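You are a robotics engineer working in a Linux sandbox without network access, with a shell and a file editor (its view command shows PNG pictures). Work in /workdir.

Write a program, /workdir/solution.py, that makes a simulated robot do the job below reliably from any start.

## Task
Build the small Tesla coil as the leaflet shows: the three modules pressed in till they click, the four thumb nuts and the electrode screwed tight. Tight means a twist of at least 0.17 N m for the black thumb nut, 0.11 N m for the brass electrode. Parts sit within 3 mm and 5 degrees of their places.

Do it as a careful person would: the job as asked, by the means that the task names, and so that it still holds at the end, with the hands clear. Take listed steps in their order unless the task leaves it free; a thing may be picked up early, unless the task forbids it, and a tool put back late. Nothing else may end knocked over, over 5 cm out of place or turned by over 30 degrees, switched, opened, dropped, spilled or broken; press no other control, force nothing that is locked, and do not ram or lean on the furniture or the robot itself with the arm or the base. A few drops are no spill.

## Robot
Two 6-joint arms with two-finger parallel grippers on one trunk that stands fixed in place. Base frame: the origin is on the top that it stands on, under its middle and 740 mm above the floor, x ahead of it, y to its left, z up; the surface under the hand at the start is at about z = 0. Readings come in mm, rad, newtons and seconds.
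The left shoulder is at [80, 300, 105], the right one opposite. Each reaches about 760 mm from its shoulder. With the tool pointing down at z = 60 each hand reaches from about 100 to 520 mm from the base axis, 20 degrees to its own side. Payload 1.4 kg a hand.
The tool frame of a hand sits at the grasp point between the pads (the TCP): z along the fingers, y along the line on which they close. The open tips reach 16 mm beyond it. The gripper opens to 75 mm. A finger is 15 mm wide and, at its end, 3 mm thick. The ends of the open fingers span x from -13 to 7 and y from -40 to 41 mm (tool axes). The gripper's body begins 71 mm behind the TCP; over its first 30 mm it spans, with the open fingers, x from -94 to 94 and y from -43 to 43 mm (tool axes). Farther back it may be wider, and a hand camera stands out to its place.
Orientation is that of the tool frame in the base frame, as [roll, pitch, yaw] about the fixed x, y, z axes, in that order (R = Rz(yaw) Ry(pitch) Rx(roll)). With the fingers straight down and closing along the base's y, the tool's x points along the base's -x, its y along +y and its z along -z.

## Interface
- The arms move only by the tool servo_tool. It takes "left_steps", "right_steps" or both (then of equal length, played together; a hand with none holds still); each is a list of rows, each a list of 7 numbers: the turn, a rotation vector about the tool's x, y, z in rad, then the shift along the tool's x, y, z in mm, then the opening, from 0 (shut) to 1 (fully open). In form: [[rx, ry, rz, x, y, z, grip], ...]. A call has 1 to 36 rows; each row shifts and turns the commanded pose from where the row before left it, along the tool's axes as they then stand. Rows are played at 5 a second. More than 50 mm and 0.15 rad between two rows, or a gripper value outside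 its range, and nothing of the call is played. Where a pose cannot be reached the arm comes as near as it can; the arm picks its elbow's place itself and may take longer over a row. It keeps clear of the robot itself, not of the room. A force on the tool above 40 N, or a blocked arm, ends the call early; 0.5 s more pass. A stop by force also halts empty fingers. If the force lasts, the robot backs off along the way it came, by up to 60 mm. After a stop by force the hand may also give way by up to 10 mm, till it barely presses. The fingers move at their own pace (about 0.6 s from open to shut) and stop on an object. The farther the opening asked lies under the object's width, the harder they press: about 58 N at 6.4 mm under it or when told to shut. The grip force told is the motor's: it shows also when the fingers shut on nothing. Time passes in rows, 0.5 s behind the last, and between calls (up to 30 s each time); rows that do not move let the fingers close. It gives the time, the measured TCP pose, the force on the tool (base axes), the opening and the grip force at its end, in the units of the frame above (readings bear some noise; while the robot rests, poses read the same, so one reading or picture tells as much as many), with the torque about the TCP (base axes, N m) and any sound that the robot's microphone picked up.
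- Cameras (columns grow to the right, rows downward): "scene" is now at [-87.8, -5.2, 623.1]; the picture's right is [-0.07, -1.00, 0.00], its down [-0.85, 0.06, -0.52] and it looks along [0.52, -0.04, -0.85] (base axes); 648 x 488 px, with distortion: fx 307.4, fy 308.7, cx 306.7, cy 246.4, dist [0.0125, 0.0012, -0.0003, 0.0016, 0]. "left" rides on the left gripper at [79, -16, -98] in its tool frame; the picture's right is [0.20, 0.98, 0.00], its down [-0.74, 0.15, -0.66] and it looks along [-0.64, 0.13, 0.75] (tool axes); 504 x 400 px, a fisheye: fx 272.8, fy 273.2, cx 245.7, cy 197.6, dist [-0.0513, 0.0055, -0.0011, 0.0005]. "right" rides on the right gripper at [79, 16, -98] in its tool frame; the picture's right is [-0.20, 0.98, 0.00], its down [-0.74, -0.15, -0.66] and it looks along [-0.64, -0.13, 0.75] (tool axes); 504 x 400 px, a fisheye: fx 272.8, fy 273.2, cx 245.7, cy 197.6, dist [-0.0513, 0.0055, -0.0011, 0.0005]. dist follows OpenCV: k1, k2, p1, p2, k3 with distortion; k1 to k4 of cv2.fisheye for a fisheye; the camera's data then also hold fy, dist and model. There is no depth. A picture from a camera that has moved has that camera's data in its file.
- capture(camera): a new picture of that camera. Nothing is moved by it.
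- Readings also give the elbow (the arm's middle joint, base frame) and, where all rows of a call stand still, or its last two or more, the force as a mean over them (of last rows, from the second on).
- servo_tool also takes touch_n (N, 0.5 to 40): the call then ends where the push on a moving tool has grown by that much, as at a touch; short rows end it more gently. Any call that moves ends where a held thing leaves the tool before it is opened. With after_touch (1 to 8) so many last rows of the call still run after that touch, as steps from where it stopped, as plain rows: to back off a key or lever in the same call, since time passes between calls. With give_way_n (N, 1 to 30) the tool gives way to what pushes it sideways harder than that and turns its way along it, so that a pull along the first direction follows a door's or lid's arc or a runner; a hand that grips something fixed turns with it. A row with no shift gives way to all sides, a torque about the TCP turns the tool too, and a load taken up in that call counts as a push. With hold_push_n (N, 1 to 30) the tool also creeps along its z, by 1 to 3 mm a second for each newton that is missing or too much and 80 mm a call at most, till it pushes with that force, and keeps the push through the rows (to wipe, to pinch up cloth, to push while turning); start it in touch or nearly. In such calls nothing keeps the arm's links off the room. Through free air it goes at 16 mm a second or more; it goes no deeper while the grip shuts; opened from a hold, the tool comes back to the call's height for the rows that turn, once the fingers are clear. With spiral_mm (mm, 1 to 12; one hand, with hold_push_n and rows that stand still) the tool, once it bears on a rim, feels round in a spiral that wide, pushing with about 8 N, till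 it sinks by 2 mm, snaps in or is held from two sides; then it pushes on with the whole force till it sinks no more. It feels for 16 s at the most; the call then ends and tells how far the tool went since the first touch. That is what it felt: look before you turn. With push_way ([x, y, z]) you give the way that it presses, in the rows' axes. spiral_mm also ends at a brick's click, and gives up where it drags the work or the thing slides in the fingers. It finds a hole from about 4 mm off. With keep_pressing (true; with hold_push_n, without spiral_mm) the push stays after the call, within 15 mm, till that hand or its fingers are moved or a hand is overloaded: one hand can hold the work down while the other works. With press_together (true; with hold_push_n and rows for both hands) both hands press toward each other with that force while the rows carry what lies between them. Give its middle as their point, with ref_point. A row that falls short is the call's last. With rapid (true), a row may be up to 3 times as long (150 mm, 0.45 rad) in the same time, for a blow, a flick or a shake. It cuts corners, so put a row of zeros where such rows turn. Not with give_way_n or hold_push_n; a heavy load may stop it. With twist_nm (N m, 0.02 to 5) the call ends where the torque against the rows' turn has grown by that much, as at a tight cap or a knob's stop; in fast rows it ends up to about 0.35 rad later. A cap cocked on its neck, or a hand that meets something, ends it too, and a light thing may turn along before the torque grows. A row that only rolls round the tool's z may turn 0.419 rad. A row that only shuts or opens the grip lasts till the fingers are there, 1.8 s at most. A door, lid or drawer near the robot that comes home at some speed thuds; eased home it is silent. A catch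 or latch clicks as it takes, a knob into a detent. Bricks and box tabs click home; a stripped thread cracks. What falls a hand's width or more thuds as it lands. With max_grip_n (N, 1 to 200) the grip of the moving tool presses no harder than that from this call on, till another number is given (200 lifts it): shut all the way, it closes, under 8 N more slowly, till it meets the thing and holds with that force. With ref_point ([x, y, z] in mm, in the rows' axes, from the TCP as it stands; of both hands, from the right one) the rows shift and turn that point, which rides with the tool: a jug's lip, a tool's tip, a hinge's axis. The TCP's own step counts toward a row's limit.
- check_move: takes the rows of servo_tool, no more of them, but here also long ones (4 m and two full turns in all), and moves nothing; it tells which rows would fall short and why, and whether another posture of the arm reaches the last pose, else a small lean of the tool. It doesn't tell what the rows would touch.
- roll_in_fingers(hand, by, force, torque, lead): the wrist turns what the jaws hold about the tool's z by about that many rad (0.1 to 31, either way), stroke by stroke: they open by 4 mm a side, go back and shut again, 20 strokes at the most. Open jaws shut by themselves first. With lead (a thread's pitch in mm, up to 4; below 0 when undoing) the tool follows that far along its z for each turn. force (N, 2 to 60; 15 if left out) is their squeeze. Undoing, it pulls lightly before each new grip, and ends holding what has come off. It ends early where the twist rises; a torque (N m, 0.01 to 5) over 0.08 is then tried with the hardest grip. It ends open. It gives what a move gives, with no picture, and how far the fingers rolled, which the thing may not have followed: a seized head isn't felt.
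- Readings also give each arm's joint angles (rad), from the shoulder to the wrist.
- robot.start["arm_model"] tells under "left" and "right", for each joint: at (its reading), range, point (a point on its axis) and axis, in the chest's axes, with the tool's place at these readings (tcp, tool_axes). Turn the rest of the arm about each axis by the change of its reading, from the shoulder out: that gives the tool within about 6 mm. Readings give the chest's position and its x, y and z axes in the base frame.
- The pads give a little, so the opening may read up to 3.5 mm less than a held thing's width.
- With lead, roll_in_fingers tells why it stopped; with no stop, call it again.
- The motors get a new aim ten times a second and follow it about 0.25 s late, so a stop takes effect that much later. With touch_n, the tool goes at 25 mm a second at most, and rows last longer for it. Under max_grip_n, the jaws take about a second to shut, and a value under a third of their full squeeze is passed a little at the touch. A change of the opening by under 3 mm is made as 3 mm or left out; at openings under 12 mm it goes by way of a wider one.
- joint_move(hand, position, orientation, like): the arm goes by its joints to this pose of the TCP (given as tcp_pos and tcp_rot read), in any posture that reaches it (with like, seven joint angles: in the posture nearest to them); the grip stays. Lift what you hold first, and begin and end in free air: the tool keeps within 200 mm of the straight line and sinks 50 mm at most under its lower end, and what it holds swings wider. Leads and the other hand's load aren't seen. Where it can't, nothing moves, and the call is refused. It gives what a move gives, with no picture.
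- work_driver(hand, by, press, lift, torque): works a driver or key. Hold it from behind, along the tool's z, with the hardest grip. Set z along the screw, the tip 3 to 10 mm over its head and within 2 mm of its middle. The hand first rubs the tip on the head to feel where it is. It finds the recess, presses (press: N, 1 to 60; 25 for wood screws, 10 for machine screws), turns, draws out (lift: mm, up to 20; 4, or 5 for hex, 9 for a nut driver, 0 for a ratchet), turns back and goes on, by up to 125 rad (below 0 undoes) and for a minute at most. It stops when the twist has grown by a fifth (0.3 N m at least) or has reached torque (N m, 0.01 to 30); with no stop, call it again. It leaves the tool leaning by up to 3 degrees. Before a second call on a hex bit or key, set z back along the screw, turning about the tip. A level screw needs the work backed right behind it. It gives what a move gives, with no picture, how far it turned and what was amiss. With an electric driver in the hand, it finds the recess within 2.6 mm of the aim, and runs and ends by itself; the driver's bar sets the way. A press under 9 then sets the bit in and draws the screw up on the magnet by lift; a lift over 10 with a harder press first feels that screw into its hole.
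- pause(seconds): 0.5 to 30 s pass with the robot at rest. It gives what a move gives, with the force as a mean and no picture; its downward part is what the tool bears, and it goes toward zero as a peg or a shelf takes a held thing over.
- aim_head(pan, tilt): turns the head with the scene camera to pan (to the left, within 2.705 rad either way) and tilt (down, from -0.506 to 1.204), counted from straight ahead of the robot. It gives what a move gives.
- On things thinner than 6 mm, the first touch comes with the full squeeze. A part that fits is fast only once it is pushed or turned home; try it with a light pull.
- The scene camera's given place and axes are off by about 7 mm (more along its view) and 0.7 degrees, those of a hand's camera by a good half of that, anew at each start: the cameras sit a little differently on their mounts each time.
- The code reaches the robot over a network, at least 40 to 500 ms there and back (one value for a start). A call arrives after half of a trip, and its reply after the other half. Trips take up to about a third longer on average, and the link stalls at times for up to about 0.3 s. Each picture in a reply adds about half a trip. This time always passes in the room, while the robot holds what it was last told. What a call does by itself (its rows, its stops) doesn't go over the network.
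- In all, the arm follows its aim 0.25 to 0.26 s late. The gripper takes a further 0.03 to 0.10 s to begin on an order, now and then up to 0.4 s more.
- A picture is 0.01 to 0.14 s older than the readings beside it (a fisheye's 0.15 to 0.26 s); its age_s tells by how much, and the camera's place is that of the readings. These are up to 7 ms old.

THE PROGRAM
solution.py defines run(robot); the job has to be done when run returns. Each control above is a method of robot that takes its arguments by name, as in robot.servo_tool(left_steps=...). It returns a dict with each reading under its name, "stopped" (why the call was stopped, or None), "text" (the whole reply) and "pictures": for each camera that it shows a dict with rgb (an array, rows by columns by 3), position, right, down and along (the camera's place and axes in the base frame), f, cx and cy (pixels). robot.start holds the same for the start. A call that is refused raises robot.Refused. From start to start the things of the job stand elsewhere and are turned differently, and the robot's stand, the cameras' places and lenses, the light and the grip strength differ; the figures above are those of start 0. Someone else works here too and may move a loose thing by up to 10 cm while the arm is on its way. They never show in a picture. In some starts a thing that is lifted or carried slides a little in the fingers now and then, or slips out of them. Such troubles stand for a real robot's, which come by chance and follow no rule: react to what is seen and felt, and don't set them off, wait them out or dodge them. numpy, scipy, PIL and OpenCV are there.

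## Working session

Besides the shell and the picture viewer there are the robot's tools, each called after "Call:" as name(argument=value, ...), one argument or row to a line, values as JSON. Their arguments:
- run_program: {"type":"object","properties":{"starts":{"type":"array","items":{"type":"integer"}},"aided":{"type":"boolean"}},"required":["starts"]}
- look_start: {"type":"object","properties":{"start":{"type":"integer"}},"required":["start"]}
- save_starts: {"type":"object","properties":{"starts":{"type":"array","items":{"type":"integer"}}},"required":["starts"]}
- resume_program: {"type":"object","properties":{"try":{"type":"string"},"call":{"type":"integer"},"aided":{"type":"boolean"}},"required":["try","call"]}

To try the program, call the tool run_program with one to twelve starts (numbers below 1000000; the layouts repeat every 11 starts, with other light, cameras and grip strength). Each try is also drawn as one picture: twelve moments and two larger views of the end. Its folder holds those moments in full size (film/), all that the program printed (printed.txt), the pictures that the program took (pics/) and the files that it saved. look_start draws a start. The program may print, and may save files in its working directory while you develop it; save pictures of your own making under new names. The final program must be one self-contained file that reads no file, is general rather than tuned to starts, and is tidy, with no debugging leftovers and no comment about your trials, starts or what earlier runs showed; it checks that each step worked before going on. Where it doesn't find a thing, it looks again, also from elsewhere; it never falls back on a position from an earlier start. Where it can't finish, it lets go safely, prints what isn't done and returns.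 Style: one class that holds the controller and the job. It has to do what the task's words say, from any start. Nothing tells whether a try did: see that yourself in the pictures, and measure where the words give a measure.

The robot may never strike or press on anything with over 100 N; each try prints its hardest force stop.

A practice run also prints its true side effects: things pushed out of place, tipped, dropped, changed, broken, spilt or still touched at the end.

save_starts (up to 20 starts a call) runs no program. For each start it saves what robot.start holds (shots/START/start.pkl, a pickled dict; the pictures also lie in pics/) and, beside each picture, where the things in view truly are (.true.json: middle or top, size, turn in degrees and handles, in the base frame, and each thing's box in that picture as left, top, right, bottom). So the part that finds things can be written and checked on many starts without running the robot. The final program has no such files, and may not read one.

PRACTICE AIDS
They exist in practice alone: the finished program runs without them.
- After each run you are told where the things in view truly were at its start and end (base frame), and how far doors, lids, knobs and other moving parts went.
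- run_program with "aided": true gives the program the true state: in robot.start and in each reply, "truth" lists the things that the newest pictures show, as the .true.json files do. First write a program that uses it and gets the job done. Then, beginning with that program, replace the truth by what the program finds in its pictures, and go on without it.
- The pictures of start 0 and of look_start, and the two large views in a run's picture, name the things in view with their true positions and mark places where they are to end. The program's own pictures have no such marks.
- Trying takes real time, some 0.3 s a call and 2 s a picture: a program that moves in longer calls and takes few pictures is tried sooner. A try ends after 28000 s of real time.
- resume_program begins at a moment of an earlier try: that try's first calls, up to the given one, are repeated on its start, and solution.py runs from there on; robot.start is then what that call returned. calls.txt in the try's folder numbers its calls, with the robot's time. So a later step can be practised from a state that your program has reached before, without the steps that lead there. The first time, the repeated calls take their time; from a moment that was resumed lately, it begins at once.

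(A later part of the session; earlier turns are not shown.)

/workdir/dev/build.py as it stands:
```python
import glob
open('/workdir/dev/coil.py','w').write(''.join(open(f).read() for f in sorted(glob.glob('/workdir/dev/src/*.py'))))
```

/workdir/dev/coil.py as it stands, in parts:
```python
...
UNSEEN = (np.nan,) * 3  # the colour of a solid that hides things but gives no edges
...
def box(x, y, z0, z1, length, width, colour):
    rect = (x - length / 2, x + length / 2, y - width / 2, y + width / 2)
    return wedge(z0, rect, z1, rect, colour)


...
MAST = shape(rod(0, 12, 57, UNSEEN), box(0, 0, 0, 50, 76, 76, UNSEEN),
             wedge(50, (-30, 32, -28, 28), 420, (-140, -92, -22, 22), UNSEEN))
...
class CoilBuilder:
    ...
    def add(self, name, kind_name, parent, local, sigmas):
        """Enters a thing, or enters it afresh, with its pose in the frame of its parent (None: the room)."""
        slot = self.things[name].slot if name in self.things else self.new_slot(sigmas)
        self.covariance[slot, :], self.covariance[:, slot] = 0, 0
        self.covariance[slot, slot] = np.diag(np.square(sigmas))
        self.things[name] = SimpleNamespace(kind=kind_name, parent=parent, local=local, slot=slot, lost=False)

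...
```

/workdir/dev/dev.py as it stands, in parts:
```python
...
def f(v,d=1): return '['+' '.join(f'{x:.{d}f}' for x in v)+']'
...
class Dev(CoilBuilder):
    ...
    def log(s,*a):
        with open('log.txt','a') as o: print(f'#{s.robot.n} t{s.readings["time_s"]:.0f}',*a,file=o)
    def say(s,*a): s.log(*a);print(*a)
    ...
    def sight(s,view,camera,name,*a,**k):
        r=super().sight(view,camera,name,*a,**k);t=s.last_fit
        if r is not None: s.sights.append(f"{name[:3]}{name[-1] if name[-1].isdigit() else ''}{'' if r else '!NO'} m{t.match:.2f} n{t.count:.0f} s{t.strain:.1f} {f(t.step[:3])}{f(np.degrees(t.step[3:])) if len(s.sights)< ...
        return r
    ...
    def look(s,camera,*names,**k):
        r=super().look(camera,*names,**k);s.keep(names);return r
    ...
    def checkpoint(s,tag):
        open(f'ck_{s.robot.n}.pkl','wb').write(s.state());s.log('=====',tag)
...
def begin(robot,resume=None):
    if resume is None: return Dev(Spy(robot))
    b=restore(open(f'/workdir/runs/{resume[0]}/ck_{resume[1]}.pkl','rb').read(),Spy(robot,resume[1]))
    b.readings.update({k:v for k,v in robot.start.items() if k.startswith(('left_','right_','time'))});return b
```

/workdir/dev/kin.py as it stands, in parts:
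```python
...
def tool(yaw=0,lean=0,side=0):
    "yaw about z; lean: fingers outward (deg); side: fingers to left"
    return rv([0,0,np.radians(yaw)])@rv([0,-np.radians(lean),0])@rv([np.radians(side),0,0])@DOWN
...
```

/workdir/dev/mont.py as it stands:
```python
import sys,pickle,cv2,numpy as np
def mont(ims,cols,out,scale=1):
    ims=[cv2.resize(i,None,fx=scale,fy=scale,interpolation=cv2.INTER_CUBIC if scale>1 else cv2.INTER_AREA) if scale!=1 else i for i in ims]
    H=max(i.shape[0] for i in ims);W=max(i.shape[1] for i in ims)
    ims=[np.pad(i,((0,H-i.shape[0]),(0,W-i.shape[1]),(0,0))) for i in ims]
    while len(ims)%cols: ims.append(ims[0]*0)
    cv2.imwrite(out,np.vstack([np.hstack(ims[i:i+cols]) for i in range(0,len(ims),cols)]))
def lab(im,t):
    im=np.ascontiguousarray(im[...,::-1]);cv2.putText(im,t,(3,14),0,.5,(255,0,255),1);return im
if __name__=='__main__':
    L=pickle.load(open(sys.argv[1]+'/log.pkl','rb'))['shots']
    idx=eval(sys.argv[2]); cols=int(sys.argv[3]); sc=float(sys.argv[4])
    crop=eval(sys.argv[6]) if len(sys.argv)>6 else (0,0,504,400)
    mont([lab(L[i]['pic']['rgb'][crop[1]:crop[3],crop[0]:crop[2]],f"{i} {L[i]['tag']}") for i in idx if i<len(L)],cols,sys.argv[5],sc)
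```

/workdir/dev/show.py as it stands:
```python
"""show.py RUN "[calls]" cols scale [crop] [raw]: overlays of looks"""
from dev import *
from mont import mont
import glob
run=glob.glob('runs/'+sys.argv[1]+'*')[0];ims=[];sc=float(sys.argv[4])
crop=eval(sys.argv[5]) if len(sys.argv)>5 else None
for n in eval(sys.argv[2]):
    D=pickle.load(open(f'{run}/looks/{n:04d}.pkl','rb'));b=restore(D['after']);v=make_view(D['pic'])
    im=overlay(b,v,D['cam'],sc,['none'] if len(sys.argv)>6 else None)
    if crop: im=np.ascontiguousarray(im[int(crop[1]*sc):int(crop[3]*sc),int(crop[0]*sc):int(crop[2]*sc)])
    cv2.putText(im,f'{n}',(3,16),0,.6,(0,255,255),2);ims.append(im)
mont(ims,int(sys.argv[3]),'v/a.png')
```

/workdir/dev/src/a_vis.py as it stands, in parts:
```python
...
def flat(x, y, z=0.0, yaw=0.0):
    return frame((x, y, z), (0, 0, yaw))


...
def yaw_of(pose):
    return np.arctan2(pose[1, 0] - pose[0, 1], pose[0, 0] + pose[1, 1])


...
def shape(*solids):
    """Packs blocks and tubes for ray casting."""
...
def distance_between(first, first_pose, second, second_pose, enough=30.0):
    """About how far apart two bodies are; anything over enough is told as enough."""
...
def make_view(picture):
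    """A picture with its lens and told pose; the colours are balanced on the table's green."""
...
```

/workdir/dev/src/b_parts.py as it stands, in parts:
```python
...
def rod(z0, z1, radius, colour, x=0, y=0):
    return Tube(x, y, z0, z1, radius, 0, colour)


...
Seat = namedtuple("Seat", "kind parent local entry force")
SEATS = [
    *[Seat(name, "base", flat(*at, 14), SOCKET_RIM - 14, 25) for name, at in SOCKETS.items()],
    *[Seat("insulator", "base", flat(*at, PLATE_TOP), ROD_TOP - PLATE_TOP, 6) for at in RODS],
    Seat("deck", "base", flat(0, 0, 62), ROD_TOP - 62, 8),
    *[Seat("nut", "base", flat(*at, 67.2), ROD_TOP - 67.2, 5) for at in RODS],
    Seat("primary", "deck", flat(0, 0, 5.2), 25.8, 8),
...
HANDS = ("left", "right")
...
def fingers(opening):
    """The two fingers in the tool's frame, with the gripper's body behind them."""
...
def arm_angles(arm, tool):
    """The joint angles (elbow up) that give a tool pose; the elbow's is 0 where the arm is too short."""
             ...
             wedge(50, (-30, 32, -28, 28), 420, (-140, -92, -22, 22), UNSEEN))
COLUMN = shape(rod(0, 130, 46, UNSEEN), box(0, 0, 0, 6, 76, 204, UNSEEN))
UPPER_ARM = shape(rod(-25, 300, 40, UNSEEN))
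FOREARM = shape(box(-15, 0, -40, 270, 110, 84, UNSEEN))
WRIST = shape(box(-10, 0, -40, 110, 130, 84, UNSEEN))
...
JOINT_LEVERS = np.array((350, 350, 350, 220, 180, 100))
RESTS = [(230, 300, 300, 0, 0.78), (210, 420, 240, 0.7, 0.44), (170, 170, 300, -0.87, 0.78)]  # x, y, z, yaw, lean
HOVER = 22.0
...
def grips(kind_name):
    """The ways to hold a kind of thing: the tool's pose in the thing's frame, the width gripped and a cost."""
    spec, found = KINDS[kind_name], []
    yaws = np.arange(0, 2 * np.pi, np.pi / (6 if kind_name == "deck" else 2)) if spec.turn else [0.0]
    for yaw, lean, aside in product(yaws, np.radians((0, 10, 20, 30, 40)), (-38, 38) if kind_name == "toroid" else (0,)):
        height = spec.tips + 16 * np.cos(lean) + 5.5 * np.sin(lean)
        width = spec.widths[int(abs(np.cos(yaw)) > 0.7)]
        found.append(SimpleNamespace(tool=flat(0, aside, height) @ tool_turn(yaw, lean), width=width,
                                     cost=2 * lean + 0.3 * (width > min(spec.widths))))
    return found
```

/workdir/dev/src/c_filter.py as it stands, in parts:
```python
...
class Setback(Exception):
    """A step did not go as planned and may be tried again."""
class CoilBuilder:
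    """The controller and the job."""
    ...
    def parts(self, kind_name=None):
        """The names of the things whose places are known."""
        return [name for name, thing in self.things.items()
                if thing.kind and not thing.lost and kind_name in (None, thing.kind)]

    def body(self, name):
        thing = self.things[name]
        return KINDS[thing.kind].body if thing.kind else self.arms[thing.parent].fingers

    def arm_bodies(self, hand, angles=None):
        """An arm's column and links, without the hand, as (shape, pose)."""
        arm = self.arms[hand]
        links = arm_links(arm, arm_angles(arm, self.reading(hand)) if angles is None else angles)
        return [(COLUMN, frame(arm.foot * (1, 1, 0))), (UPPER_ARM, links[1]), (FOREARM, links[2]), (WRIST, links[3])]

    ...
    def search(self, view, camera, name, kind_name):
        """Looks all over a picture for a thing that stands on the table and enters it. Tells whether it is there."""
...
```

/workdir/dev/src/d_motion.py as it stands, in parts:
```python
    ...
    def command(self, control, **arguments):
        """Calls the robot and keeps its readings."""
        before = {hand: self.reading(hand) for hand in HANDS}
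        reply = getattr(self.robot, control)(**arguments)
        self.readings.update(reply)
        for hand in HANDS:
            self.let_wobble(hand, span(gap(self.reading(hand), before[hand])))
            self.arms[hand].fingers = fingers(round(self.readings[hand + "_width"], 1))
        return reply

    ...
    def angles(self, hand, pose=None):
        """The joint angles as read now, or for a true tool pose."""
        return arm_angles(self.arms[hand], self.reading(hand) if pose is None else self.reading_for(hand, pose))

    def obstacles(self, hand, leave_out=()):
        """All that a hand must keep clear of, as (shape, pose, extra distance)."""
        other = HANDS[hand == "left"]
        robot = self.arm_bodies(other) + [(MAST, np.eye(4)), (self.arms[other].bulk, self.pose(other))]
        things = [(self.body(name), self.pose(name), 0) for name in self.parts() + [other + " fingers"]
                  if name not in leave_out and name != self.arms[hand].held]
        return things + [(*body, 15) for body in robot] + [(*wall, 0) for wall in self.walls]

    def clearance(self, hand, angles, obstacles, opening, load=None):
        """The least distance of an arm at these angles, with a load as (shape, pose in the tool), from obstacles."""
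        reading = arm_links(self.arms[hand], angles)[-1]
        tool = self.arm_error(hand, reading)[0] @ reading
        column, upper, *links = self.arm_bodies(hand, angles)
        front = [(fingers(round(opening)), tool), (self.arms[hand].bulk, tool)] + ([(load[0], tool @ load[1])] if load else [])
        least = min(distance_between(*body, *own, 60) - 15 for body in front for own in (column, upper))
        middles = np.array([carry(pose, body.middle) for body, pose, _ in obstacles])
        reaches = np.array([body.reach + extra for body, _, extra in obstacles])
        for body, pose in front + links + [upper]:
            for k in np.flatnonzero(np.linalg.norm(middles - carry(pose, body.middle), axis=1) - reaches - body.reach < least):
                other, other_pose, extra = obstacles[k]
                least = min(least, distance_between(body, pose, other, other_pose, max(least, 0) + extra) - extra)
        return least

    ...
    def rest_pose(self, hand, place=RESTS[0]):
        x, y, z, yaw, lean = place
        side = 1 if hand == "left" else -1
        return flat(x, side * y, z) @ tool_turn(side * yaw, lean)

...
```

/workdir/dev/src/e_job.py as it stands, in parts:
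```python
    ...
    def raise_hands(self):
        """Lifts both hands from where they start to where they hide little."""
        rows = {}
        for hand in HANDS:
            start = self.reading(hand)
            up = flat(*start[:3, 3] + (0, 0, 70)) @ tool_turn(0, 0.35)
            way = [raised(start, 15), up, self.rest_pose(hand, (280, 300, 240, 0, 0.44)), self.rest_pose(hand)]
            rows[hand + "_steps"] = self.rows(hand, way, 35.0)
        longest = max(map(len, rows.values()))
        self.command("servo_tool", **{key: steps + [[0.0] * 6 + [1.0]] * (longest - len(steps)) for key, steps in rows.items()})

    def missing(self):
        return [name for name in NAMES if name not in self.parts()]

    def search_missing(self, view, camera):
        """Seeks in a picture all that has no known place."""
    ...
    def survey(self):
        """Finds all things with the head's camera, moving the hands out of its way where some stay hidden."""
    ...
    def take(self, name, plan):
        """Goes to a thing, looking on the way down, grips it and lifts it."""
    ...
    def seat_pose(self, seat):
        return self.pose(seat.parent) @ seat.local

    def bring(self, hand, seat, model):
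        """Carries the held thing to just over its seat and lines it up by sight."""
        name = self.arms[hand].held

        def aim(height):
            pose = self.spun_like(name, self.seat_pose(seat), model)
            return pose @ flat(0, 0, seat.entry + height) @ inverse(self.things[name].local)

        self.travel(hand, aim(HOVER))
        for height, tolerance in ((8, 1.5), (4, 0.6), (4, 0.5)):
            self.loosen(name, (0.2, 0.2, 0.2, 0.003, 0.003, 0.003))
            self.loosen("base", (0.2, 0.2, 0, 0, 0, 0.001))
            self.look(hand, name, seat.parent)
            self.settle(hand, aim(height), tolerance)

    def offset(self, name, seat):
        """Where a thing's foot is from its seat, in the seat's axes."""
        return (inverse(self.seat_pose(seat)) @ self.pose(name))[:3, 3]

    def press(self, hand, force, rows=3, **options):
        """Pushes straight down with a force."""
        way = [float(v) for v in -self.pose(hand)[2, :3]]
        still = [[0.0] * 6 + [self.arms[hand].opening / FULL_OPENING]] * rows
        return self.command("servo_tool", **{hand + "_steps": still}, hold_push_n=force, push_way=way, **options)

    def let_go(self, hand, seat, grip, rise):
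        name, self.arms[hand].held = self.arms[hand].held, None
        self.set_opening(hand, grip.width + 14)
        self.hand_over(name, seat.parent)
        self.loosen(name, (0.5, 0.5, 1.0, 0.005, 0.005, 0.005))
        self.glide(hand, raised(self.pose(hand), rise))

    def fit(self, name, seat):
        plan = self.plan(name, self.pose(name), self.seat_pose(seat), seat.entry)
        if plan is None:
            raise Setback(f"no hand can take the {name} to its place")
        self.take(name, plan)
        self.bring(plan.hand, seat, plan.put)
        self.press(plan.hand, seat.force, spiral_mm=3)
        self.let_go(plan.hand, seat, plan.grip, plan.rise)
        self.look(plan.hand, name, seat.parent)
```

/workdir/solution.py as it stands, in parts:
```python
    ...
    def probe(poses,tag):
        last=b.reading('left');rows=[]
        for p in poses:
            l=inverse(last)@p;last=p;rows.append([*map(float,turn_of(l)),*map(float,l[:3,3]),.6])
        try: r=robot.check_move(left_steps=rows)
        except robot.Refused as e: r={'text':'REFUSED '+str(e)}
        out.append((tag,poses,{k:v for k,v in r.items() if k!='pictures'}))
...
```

```bash
cd /workdir; cat > /tmp/t.py <<'E'
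import sys,re; sys.path.insert(0,'/workdir/dev')
from dev import *
out=pickle.load(open('runs/005_start1/probe.pkl','rb'))
D=pickle.load(open('runs/004_start1/log.pkl','rb'));b=CoilBuilder(SimpleNamespace(start=D['start']));h='left';arm=b.arms[h]
last=None;R=[]
for tag,poses,r in out:
    m=re.search(r'\(row (\d+): ([^;]*)',r['text'])
    i=int(m.group(1))-1 if m else None
    if tag[:3]!=last: print();print(tag[:3],end=' ');last=tag[:3]
    if i is None: print('ok',end=' | ');continue
    p=poses[i];a=arm_angles(arm,p);col,up,fo,wr=b.arm_bodies(h,a);why=m.group(2)
    T=(col,up) if tag[0]=='own' else ((MAST,np.eye(4)),)
    d=[min(distance_between(body,p,*o,99) for o in T) for body in (fingers(45),arm.bulk)]
    print(f"{tag[3]}:{p[0,3]-60 if tag[0]=='own' else p[1,3]:.0f}{'B' if 'body' in why else 'I' if 'itself' in why else 'J'} {d[0]:.0f},{d[1]:.0f}",end=' | ')
    R.append((tag,p,why,poses[i-1]))
print();print(set(w for _,_,w,_ in R));pickle.dump(R,open('dev/probe.pkl','wb'))
E
python3 /tmp/t.py; python3 dev/show.py 005 "[4]" 1 1.5
```

```text
('own', 20, -25) -105:126B -19,28 | -70:94B -6,2 | -35:110B 28,-17 | 0:110B 44,-12 | 35:62B -3,-13 | 70:94B -6,31 | 105:126B -19,28 | 
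('own', 20, -12) -105:126B -19,20 | -70:110B -11,16 | -35:134B 50,-5 | 0:134B 68,-8 | 35:70B -1,-11 | 70:110B -11,38 | 105:126B -18,20 | 
('own', 20, 0) -105:126B -19,17 | -70:118B -17,16 | -35:142B 42,-6 | 0:158B 79,-6 | 35:86B -5,-4 | 70:118B -17,34 | 105:134B -18,25 | 
('own', 20, 20) -105:134B -10,29 | -70:126B -20,23 | -35:150B 17,-10 | 0:198B 83,-5 | 35:102B -17,-1 | 70:126B -20,27 | 105:126B -13,27 | 
('own', 70, -25) -105:126B -12,43 | -70:102B 3,15 | -35:86B 8,-28 | 0:86B 20,-25 | 35:70B -2,-6 | 70:102B 3,45 | 105:126B -12,43 | 
('own', 70, -12) -105:126B -10,40 | -70:110B 0,26 | -35:102B 17,-18 | 0:102B 31,-24 | 35:78B -1,1 | 70:110B 0,52 | 105:126B -10,40 | 
('own', 70, 0) -105:118B -13,40 | -70:118B -2,28 | -35:118B 23,-9 | 0:134B 51,-13 | 35:86B -1,7 | 70:118B -2,48 | 105:118B -13,40 | 
('own', 70, 20) -105:118B -7,43 | -70:126B -8,30 | -35:134B 24,-9 | 0:182B 82,-4 | 35:94B -5,3 | 70:126B -8,45 | 105:118B -7,43 | 
('own', 120, -25) -105:102J -10,43 | -70:102J 17,25 | -35:230J 99,54 | 0:230J 99,50 | 35:230J 99,71 | 70:102J 16,55 | 105:102J -10,53 | 
('own', 120, -12) -105:102B -0,55 | -70:102B 13,35 | -35:86B 6,-14 | 0:70J 7,-23 | 35:86B 6,15 | 70:102B 13,61 | 105:102B -0,60 | 
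('own', 120, 0) -105:102B 7,62 | -70:102B 8,42 | -35:86B 3,-11 | 0:78B 8,-23 | 35:86B 3,19 | 70:102B 8,65 | 105:102B 7,65 | 
('own', 120, 20) -105:142J 34,71 | -70:102B 7,41 | -35:78B 0,-1 | 0:110B 31,-23 | 35:70B -4,24 | 70:102B 7,51 | 105:142J 34,88 | 
('mast', 20, 20) -130:110B -7,20 | 
('mast', 20, 60) -130:94B 4,12 | 
('mast', 20, 100) -130:62B 5,27 | 
('mast', 20, 20) -90:110B -0,12 | 
('mast', 20, 60) -90:110B -0,25 | 
('mast', 20, 100) -90:54B -0,44 | 
('mast', 20, 20) -50:110B -15,22 | 
('mast', 20, 60) -50:86B -9,34 | 
('mast', 20, 100) -50:30B 9,24 | 
('mast', 20, 20) -10:94B -13,28 | 
('mast', 20, 60) -10:78B 7,23 | 
('mast', 20, 100) -10:30B 30,-17 | 
('mast', 70, 20) -130:110B 2,19 | 
('mast', 70, 60) -130:70B -1,11 | 
('mast', 70, 100) -130:38B -2,42 | 
('mast', 70, 20) -90:102B -7,12 | 
('mast', 70, 60) -90:94B -10,31 | 
('mast', 70, 100) ok | 
('mast', 70, 20) -50:86B -19,18 | 
('mast', 70, 60) -50:54B -12,34 | 
('mast', 70, 100) ok | 
('mast', 70, 20) -10:70B -11,18 | 
('mast', 70, 60) -10:22B 13,-26 | 
('mast', 70, 100) -10:22B 38,-14 | 
{"the arm would meet the robot's body", 'joint 4 at its end (1 is at the shoulder)'}
```

View /workdir/v/a.png

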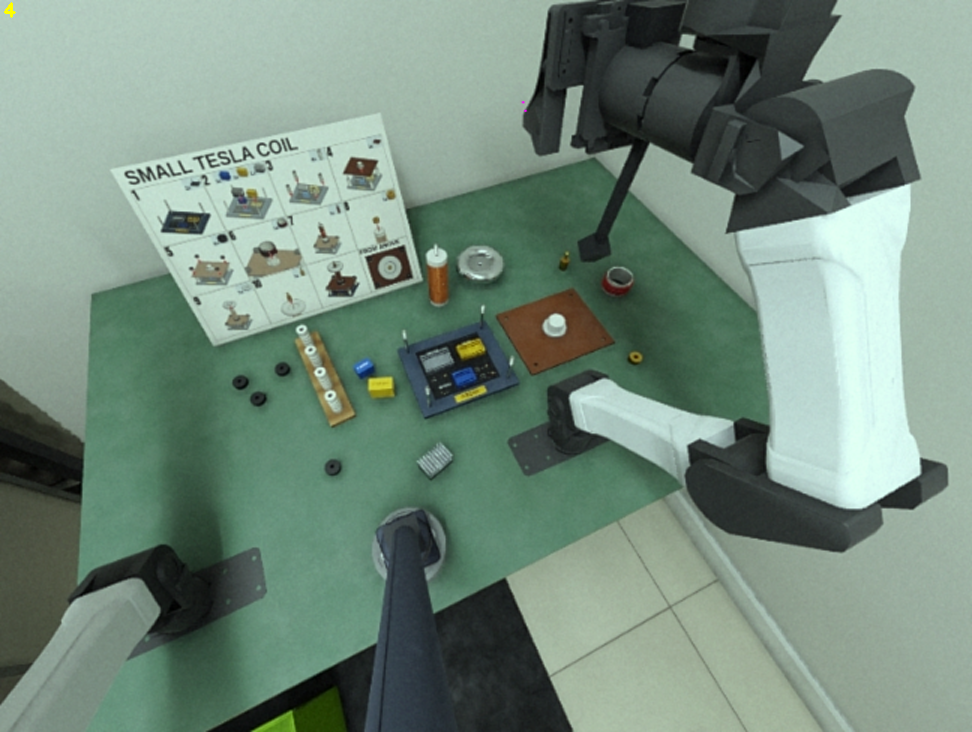

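```bash
cd /workdir; python3 - <<'E'
p='/workdir/dev/src/b_parts.py';s=open(p).read()
s=s.replace("RESTS = [(230, 300, 300, 0, 0.78), (210, 420, 240, 0.7, 0.44), (170, 170, 300, -0.87, 0.78)]","RESTS = [(280, 300, 420, 0, 1.35), (230, 160, 420, -0.7, 1.35), (250, 390, 420, 0.45, 1.35)]")
s=s.replace("np.radians((0, 10, 20, 30, 40))","np.radians((-24, -12, 0, 10, 20, 30, 40))").replace("5.5 * np.sin(lean)","6 * abs(np.sin(lean))").replace("cost=2 * lean +","cost=2 * abs(lean) +")
s=s.replace("COLUMN = shape(rod(0, 130, 46, UNSEEN), box(0, 0, 0, 6, 76, 204, UNSEEN))","COLUMN = shape(rod(0, 90, 40, UNSEEN), rod(90, 160, 50, UNSEEN), box(0, 0, 0, 6, 76, 204, UNSEEN))")
s=s.replace("FOREARM = shape(box(-15, 0, -40, 270, 110, 84, UNSEEN))","FOREARM = shape(box(-20, 0, -35, 270, 100, 76, UNSEEN))")
open(p,'w').write(s)
p='/workdir/dev/src/d_motion.py';s=open(p).read()
s=s.replace("distance_between(*body, *own, 60) - 15 for","distance_between(*body, *own, 60) for")
s=s.replace('''        robot = self.arm_bodies(other) + [(MAST, np.eye(4)), (self.arms[other].bulk, self.pose(other))]''','''        robot = self.arm_bodies(other) + [(self.arms[other].bulk, self.pose(other))]''')
s=s.replace('''        return things + [(*body, 15) for body in robot]''','''        return things + [(MAST, np.eye(4), 5)] + [(*body, 20) for body in robot]''')
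open(p,'w').write(s)
p='/workdir/dev/src/e_job.py';s=open(p).read()
s=s.replace("self.rest_pose(hand, (280, 300, 240, 0, 0.44)), self.rest_pose(hand)]","self.rest_pose(hand, (280, 300, 300, 0, 0.8)), self.rest_pose(hand)]")
s=s.replace('''            for hand in HANDS:
                self.sight(view, "scene", hand + " fingers")
''','')
a=s.index("    def fit(self, name, seat):")
s=s[:a]+'''    def stopover(self, name, seat):
        """A free place on the table from which a thing can be taken to its seat, and the plan to get it there."""
        kind_name, goal, source = self.things[name].kind, self.seat_pose(seat), self.pose(name)
        others = [(self.body(other), self.pose(other)) for other in self.parts() if other != name]
        places = []
        for x, y in product(range(140, 440, 30), range(-450, 451, 30)):
            pose = flat(x, y, 0, yaw_of(goal))
            room = min(distance_between(self.body(name), pose, *other, 60) for other in others)
            reaches = [[np.linalg.norm(at[:2, 3] - self.arms[hand].foot[:2]) for at in (source, goal, pose)] for hand in HANDS]
            awkward = sum(max(abs(min(reaches, key=lambda reach: reach[end])[2] - 270), 80) for end in (0, 1))
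            if room > 20:
                places.append((awkward + 2000 / room + np.linalg.norm(pose[:3, 3] - source[:3, 3]) / 10, x, y))
        best = (np.inf, None, None)
        for tried, (_, x, y) in enumerate(sorted(places)[:30]):
            place = Seat(kind_name, None, flat(x, y, 0, yaw_of(goal)), 0, 3)
            first = self.plan(name, source, place.local, 0)
            second = first and self.plan(name, place.local, goal, seat.entry)
            if second and first.cost + second.cost < best[0]:
                best = (first.cost + second.cost, place, first)
            if best[0] < 3 + tried / 2:
                break
        return best

    def fit(self, name, seat):
        plan = self.plan(name, self.pose(name), self.seat_pose(seat), seat.entry)
        if plan is None:
            _, seat, plan = self.stopover(name, seat)
        if plan is None:
            raise Setback(f"no hand can take the {name} to its place")
        self.take(name, plan)
        self.bring(plan.hand, seat, plan.put)
        self.press(plan.hand, seat.force, **{"spiral_mm": 3} if seat.parent else {})
        self.let_go(plan.hand, seat, plan.grip, plan.rise)
        self.look(plan.hand, name, seat.parent or "base")
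        return seat.parent is not None
'''
s=s.replace("self.look(hand, name, seat.parent)",'self.look(hand, name, seat.parent or "base")')
open(p,'w').write(s)
E
python3 dev/build.py
cat > dev/tplan.py <<'E'
from dev import *
import glob
for s in eval(sys.argv[1]):
    D=pickle.load(open(f'runs/004_start{s}/log.pkl','rb'));L=D['shots']
    b=CoilBuilder(SimpleNamespace(start=D['start']))
    for q in (L[1],L[0],L[3],L[2]):
        b.readings.update(q['r']);b.search_missing(make_view(q['pic']),'scene')
        if not b.missing(): break
    for h in HANDS:
        p=b.rest_pose(h);b.readings[h+'_tcp_pos']=p[:3,3];b.readings[h+'_tcp_rot']=Rotation.from_matrix(p[:3,:3]).as_euler('xyz')
    if s==0: print(np.degrees(b.angles('left')),np.degrees(b.angles('left',b.rest_pose('left',(230,300,300,0,.78)))))
    o=[];t=time.time();d=lambda p:f"{p.hand[0]}{np.degrees(np.arccos(-p.grip.tool[2,2])):.0f}/{p.cost:.1f}" if p else 'NONE'
    for seat in SEATS:
        ps=[(b.plan(n,b.pose(n),b.seat_pose(seat),seat.entry),n) for n in b.parts(seat.kind) if b.things[n].parent in (None,'rack')]
        if not ps: o.append(seat.kind+'?');continue
        ok=[p for p in ps if p[0]];p,n=min(ok,key=lambda p:p[0].cost) if ok else ps[0]
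        if p: o.append(f"{n[:3]} {d(p)}")
        else:
            c,pl,p=b.stopover(n,seat);o.append(f"{n[:3]} VIA {d(p)} {c:.1f}")
        b.add(n,seat.kind,seat.parent,seat.local,np.zeros(6))
    print(s,f'{time.time()-t:.0f}s',', '.join(o),flush=True)
E
export OMP_NUM_THREADS=1; (python3 dev/tplan.py "range(6)" >/tmp/d0 2>&1 & python3 dev/tplan.py "range(6,11)" > /tmp/d1 2>&1; wait); cat /tmp/d0 /tmp/d1
cat > solution.py <<'E'
import sys; sys.path.insert(0,'/workdir/dev')
from dev import *
def run(robot):
    b=begin(robot)
    b.raise_hands(); b.survey(); b.checkpoint('surveyed')
    for k,seat in enumerate(SEATS[:5]):
        name=seat.kind if seat.kind!='insulator' else f'insulator {k-2}'
        while not b.fit(name,seat): pass
        b.say(name,'offset',f(b.offset(name,seat))); b.checkpoint(name)
E
```

```text
[ -0.  -39.7  74.4  67.9  -0.   -0. ] [ -0.  -36.9  79.6  92.7  -0.   -0. ]
0 35s dri l0/1.1, tan l10/2.1, bri l0/1.3, ins l10/1.1, ins l0/0.8, ins l10/1.0, ins l0/0.8, dec r10/0.8, nut l10/1.6, nut l0/1.6, nut l10/1.7, nut r20/1.8, pri r10/0.9, sec r20/1.2, col VIA r0/0.8 3.8, tor r30/2.4, ele r30/1.9
1 29s dri r0/1.3, tan r0/1.2, bri r20/2.0, ins r0/1.0, ins r10/1.1, ins r10/1.5, ins l20/1.4, dec r0/0.5, nut r10/1.4, nut l20/1.9, nut r20/2.2, nut l10/1.6, primary?, sec r20/1.1, col r30/3.1, tor r30/2.5, ele r30/2.0
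2 31s dri l0/1.5, tan r0/1.5, bri l10/1.6, ins r20/1.4, ins l20/1.3, ins r20/1.4, ins l10/1.0, dec r0/0.8, nut r30/2.2, nut l20/1.8, nut l20/2.2, nut l0/1.8, pri r10/0.9, sec r20/1.1, collar?, tor r30/1.7, ele r30/1.9
3 34s dri r0/1.3, tan r0/1.4, bri r20/2.1, ins r0/1.2, ins r10/1.0, ins r0/0.9, ins r10/1.0, dec r0/0.6, nut r10/1.7, nut r20/1.9, nut r20/1.9, nut l20/1.9, pri r0/0.8, sec r20/1.2, col r30/3.0, tor r30/2.3, ele r30/2.0
4 36s dri l30/2.7, tan r0/1.4, bri l20/1.9, ins r20/1.6, ins r10/1.0, ins r0/1.1, ins l20/1.3, dec r0/0.6, nut r10/1.6, nut l20/1.8, nut r20/2.0, nut l10/1.6, pri r0/0.7, sec r20/1.2, col r30/2.9, tor r30/2.4, ele r30/2.0
5 29s dri l0/1.5, tan l10/1.7, bri l10/1.8, ins r30/1.8, ins l10/1.1, ins l30/1.7, ins l10/1.1, dec r0/0.7, nut l30/2.1, nut l10/1.6, nut l20/2.1, nut l0/2.1, pri r0/0.7, sec r20/1.1, col r30/2.8, tor r30/2.4, ele r30/1.9
6 32s dri r0/1.4, tan r20/2.1, bri r10/2.0, ins r10/1.1, ins r10/1.2, ins r10/1.2, ins r20/1.3, dec r0/0.6, nut r10/1.5, nut r20/1.9, nut r20/2.1, nut l10/1.8, pri r0/0.7, sec r20/1.2, col r30/2.9, tor r30/2.4, ele r30/2.0
7 33s dri l0/2.1, tan l0/1.5, bri l24/3.4, ins l10/1.0, ins l0/0.9, ins l0/0.8, ins l0/0.8, dec l0/0.6, nut l10/1.6, nut l10/1.5, nut l0/1.6, nut l10/1.7, pri r20/1.5, sec l30/1.5, col l40/3.1, tor l30/2.6, ele l40/2.4
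8 155s dri r0/1.2, tan r0/1.1, bri VIA NONE inf, ins r10/1.0, ins r10/1.1, ins r20/1.6, ins l10/1.2, dec r0/0.6, nut r10/1.5, nut l20/1.7, nut r20/2.1, nut VIA NONE inf, pri r0/0.8, sec r20/1.2, col r30/3.0, tor r30/2.4, ele r30/2.0
9 53s dri l0/1.3, tan l0/1.9, bri l0/1.5, ins l10/1.2, ins l0/0.9, ins l10/1.0, ins l10/1.0, dec r10/0.8, nut l10/1.6, nut l0/1.5, nut l10/1.6, nut l24/4.2, pri r10/0.9, sec r20/1.2, col VIA r12/1.8 4.9, tor r30/2.4, ele r30/2.0
10 65s dri l0/1.3, tan r0/1.5, bri l0/1.2, ins l30/1.8, ins l10/1.1, ins l20/1.5, ins l0/1.0, dec r0/0.7, nut l30/2.5, nut l10/1.9, nut l12/2.6, nut VIA NONE inf, pri r0/0.9, sec r20/1.1, collar?, tor r30/1.6, ele r30/1.9
```

Call:
run_program(
  starts=[0],
)

```text
start 0: the program crashed; ended at 95 s after 58 calls; force stops 0; side effects: none; picture: runs/006_start0/film.png
truly, at the start (base frame, mm): coil base middle [231.0, 28.0, 41.0], turned -75.0 degrees; white insulator middle [261.0, 266.0, 34.0], turned -89.0 degrees; white insulator middle [311.0, 266.0, 34.0], turned -89.0 degrees; white insulator middle [361.0, 267.0, 34.0], turned -89.0 degrees; white insulator middle [411.0, 267.0, 34.0], turned -89.0 degrees; brown deck plate middle [246.0, -190.0, 16.0], turned -87.0 degrees; red primary coil middle [283.0, -387.0, 17.0], turned -95.0 degrees; slim secondary coil middle [378.0, -109.0, 72.0], turned -95.0 degrees; brass collar middle [198.0, -369.0, 6.0], turned -61.0 degrees; small toroid middle [401.0, -234.0, 14.0], turned -86.0 degrees; finned bridge module middle [134.0, 184.0, 17.0], turned -102.0 degrees; yellow tank capacitor middle [258.0, 181.0, 17.0], turned -120.0 degrees; blue driver module middle [400.0, 182.0, 13.0], turned -101.0 degrees; black thumb nut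 middle [410.0, 369.0, 7.0], turned -144.0 degrees; black thumb nut middle [190.0, 240.0, 7.0], turned 148.0 degrees; black thumb nut middle [289.0, 337.0, 7.0], turned -163.0 degrees
truly, at the end (base frame, mm): coil base middle [231.0, 28.0, 41.0], turned -75.0 degrees; white insulator middle [261.0, 266.0, 34.0], turned -89.0 degrees; white insulator middle [311.0, 266.0, 34.0], turned -89.0 degrees; white insulator middle [361.0, 267.0, 34.0], turned -89.0 degrees; white insulator middle [411.0, 267.0, 34.0], turned -89.0 degrees; brown deck plate middle [246.0, -190.0, 16.0], turned -87.0 degrees; red primary coil middle [283.0, -387.0, 17.0], turned -95.0 degrees; slim secondary coil middle [378.0, -109.0, 72.0], turned -95.0 degrees; brass collar middle [198.0, -369.0, 6.0], turned -61.0 degrees; small toroid middle [401.0, -234.0, 14.0], turned -86.0 degrees; finned bridge module middle [134.0, 184.0, 17.0], turned -102.0 degrees; yellow tank capacitor middle [255.0, -1.0, 35.0], turned -74.0 degrees; blue driver module middle [198.0, 19.0, 31.0], turned -74.0 degrees; black thumb nut middle [410.0, 369.0, 7.0], turned -144.0 degrees; black thumb nut middle [190.0, 240.0, 7.0], turned 148.0 degrees; black thumb nut middle [289.0, 337.0, 7.0], turned -163.0 degrees
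driver offset [-0.2 -0.4 3.5]
tank offset [-0.2 -0.4 4.0]
Traceback (most recent call last):
  File "solution.py", line 8, in run
    while not b.fit(name,seat): pass
              ~~~~~^^^^^^^^^^^
  File "/workdir/dev/coil.py", line 1236, in fit
    raise Setback(f"no hand can take the {name} to its place")
coil.Setback: no hand can take the bridge to its place
```

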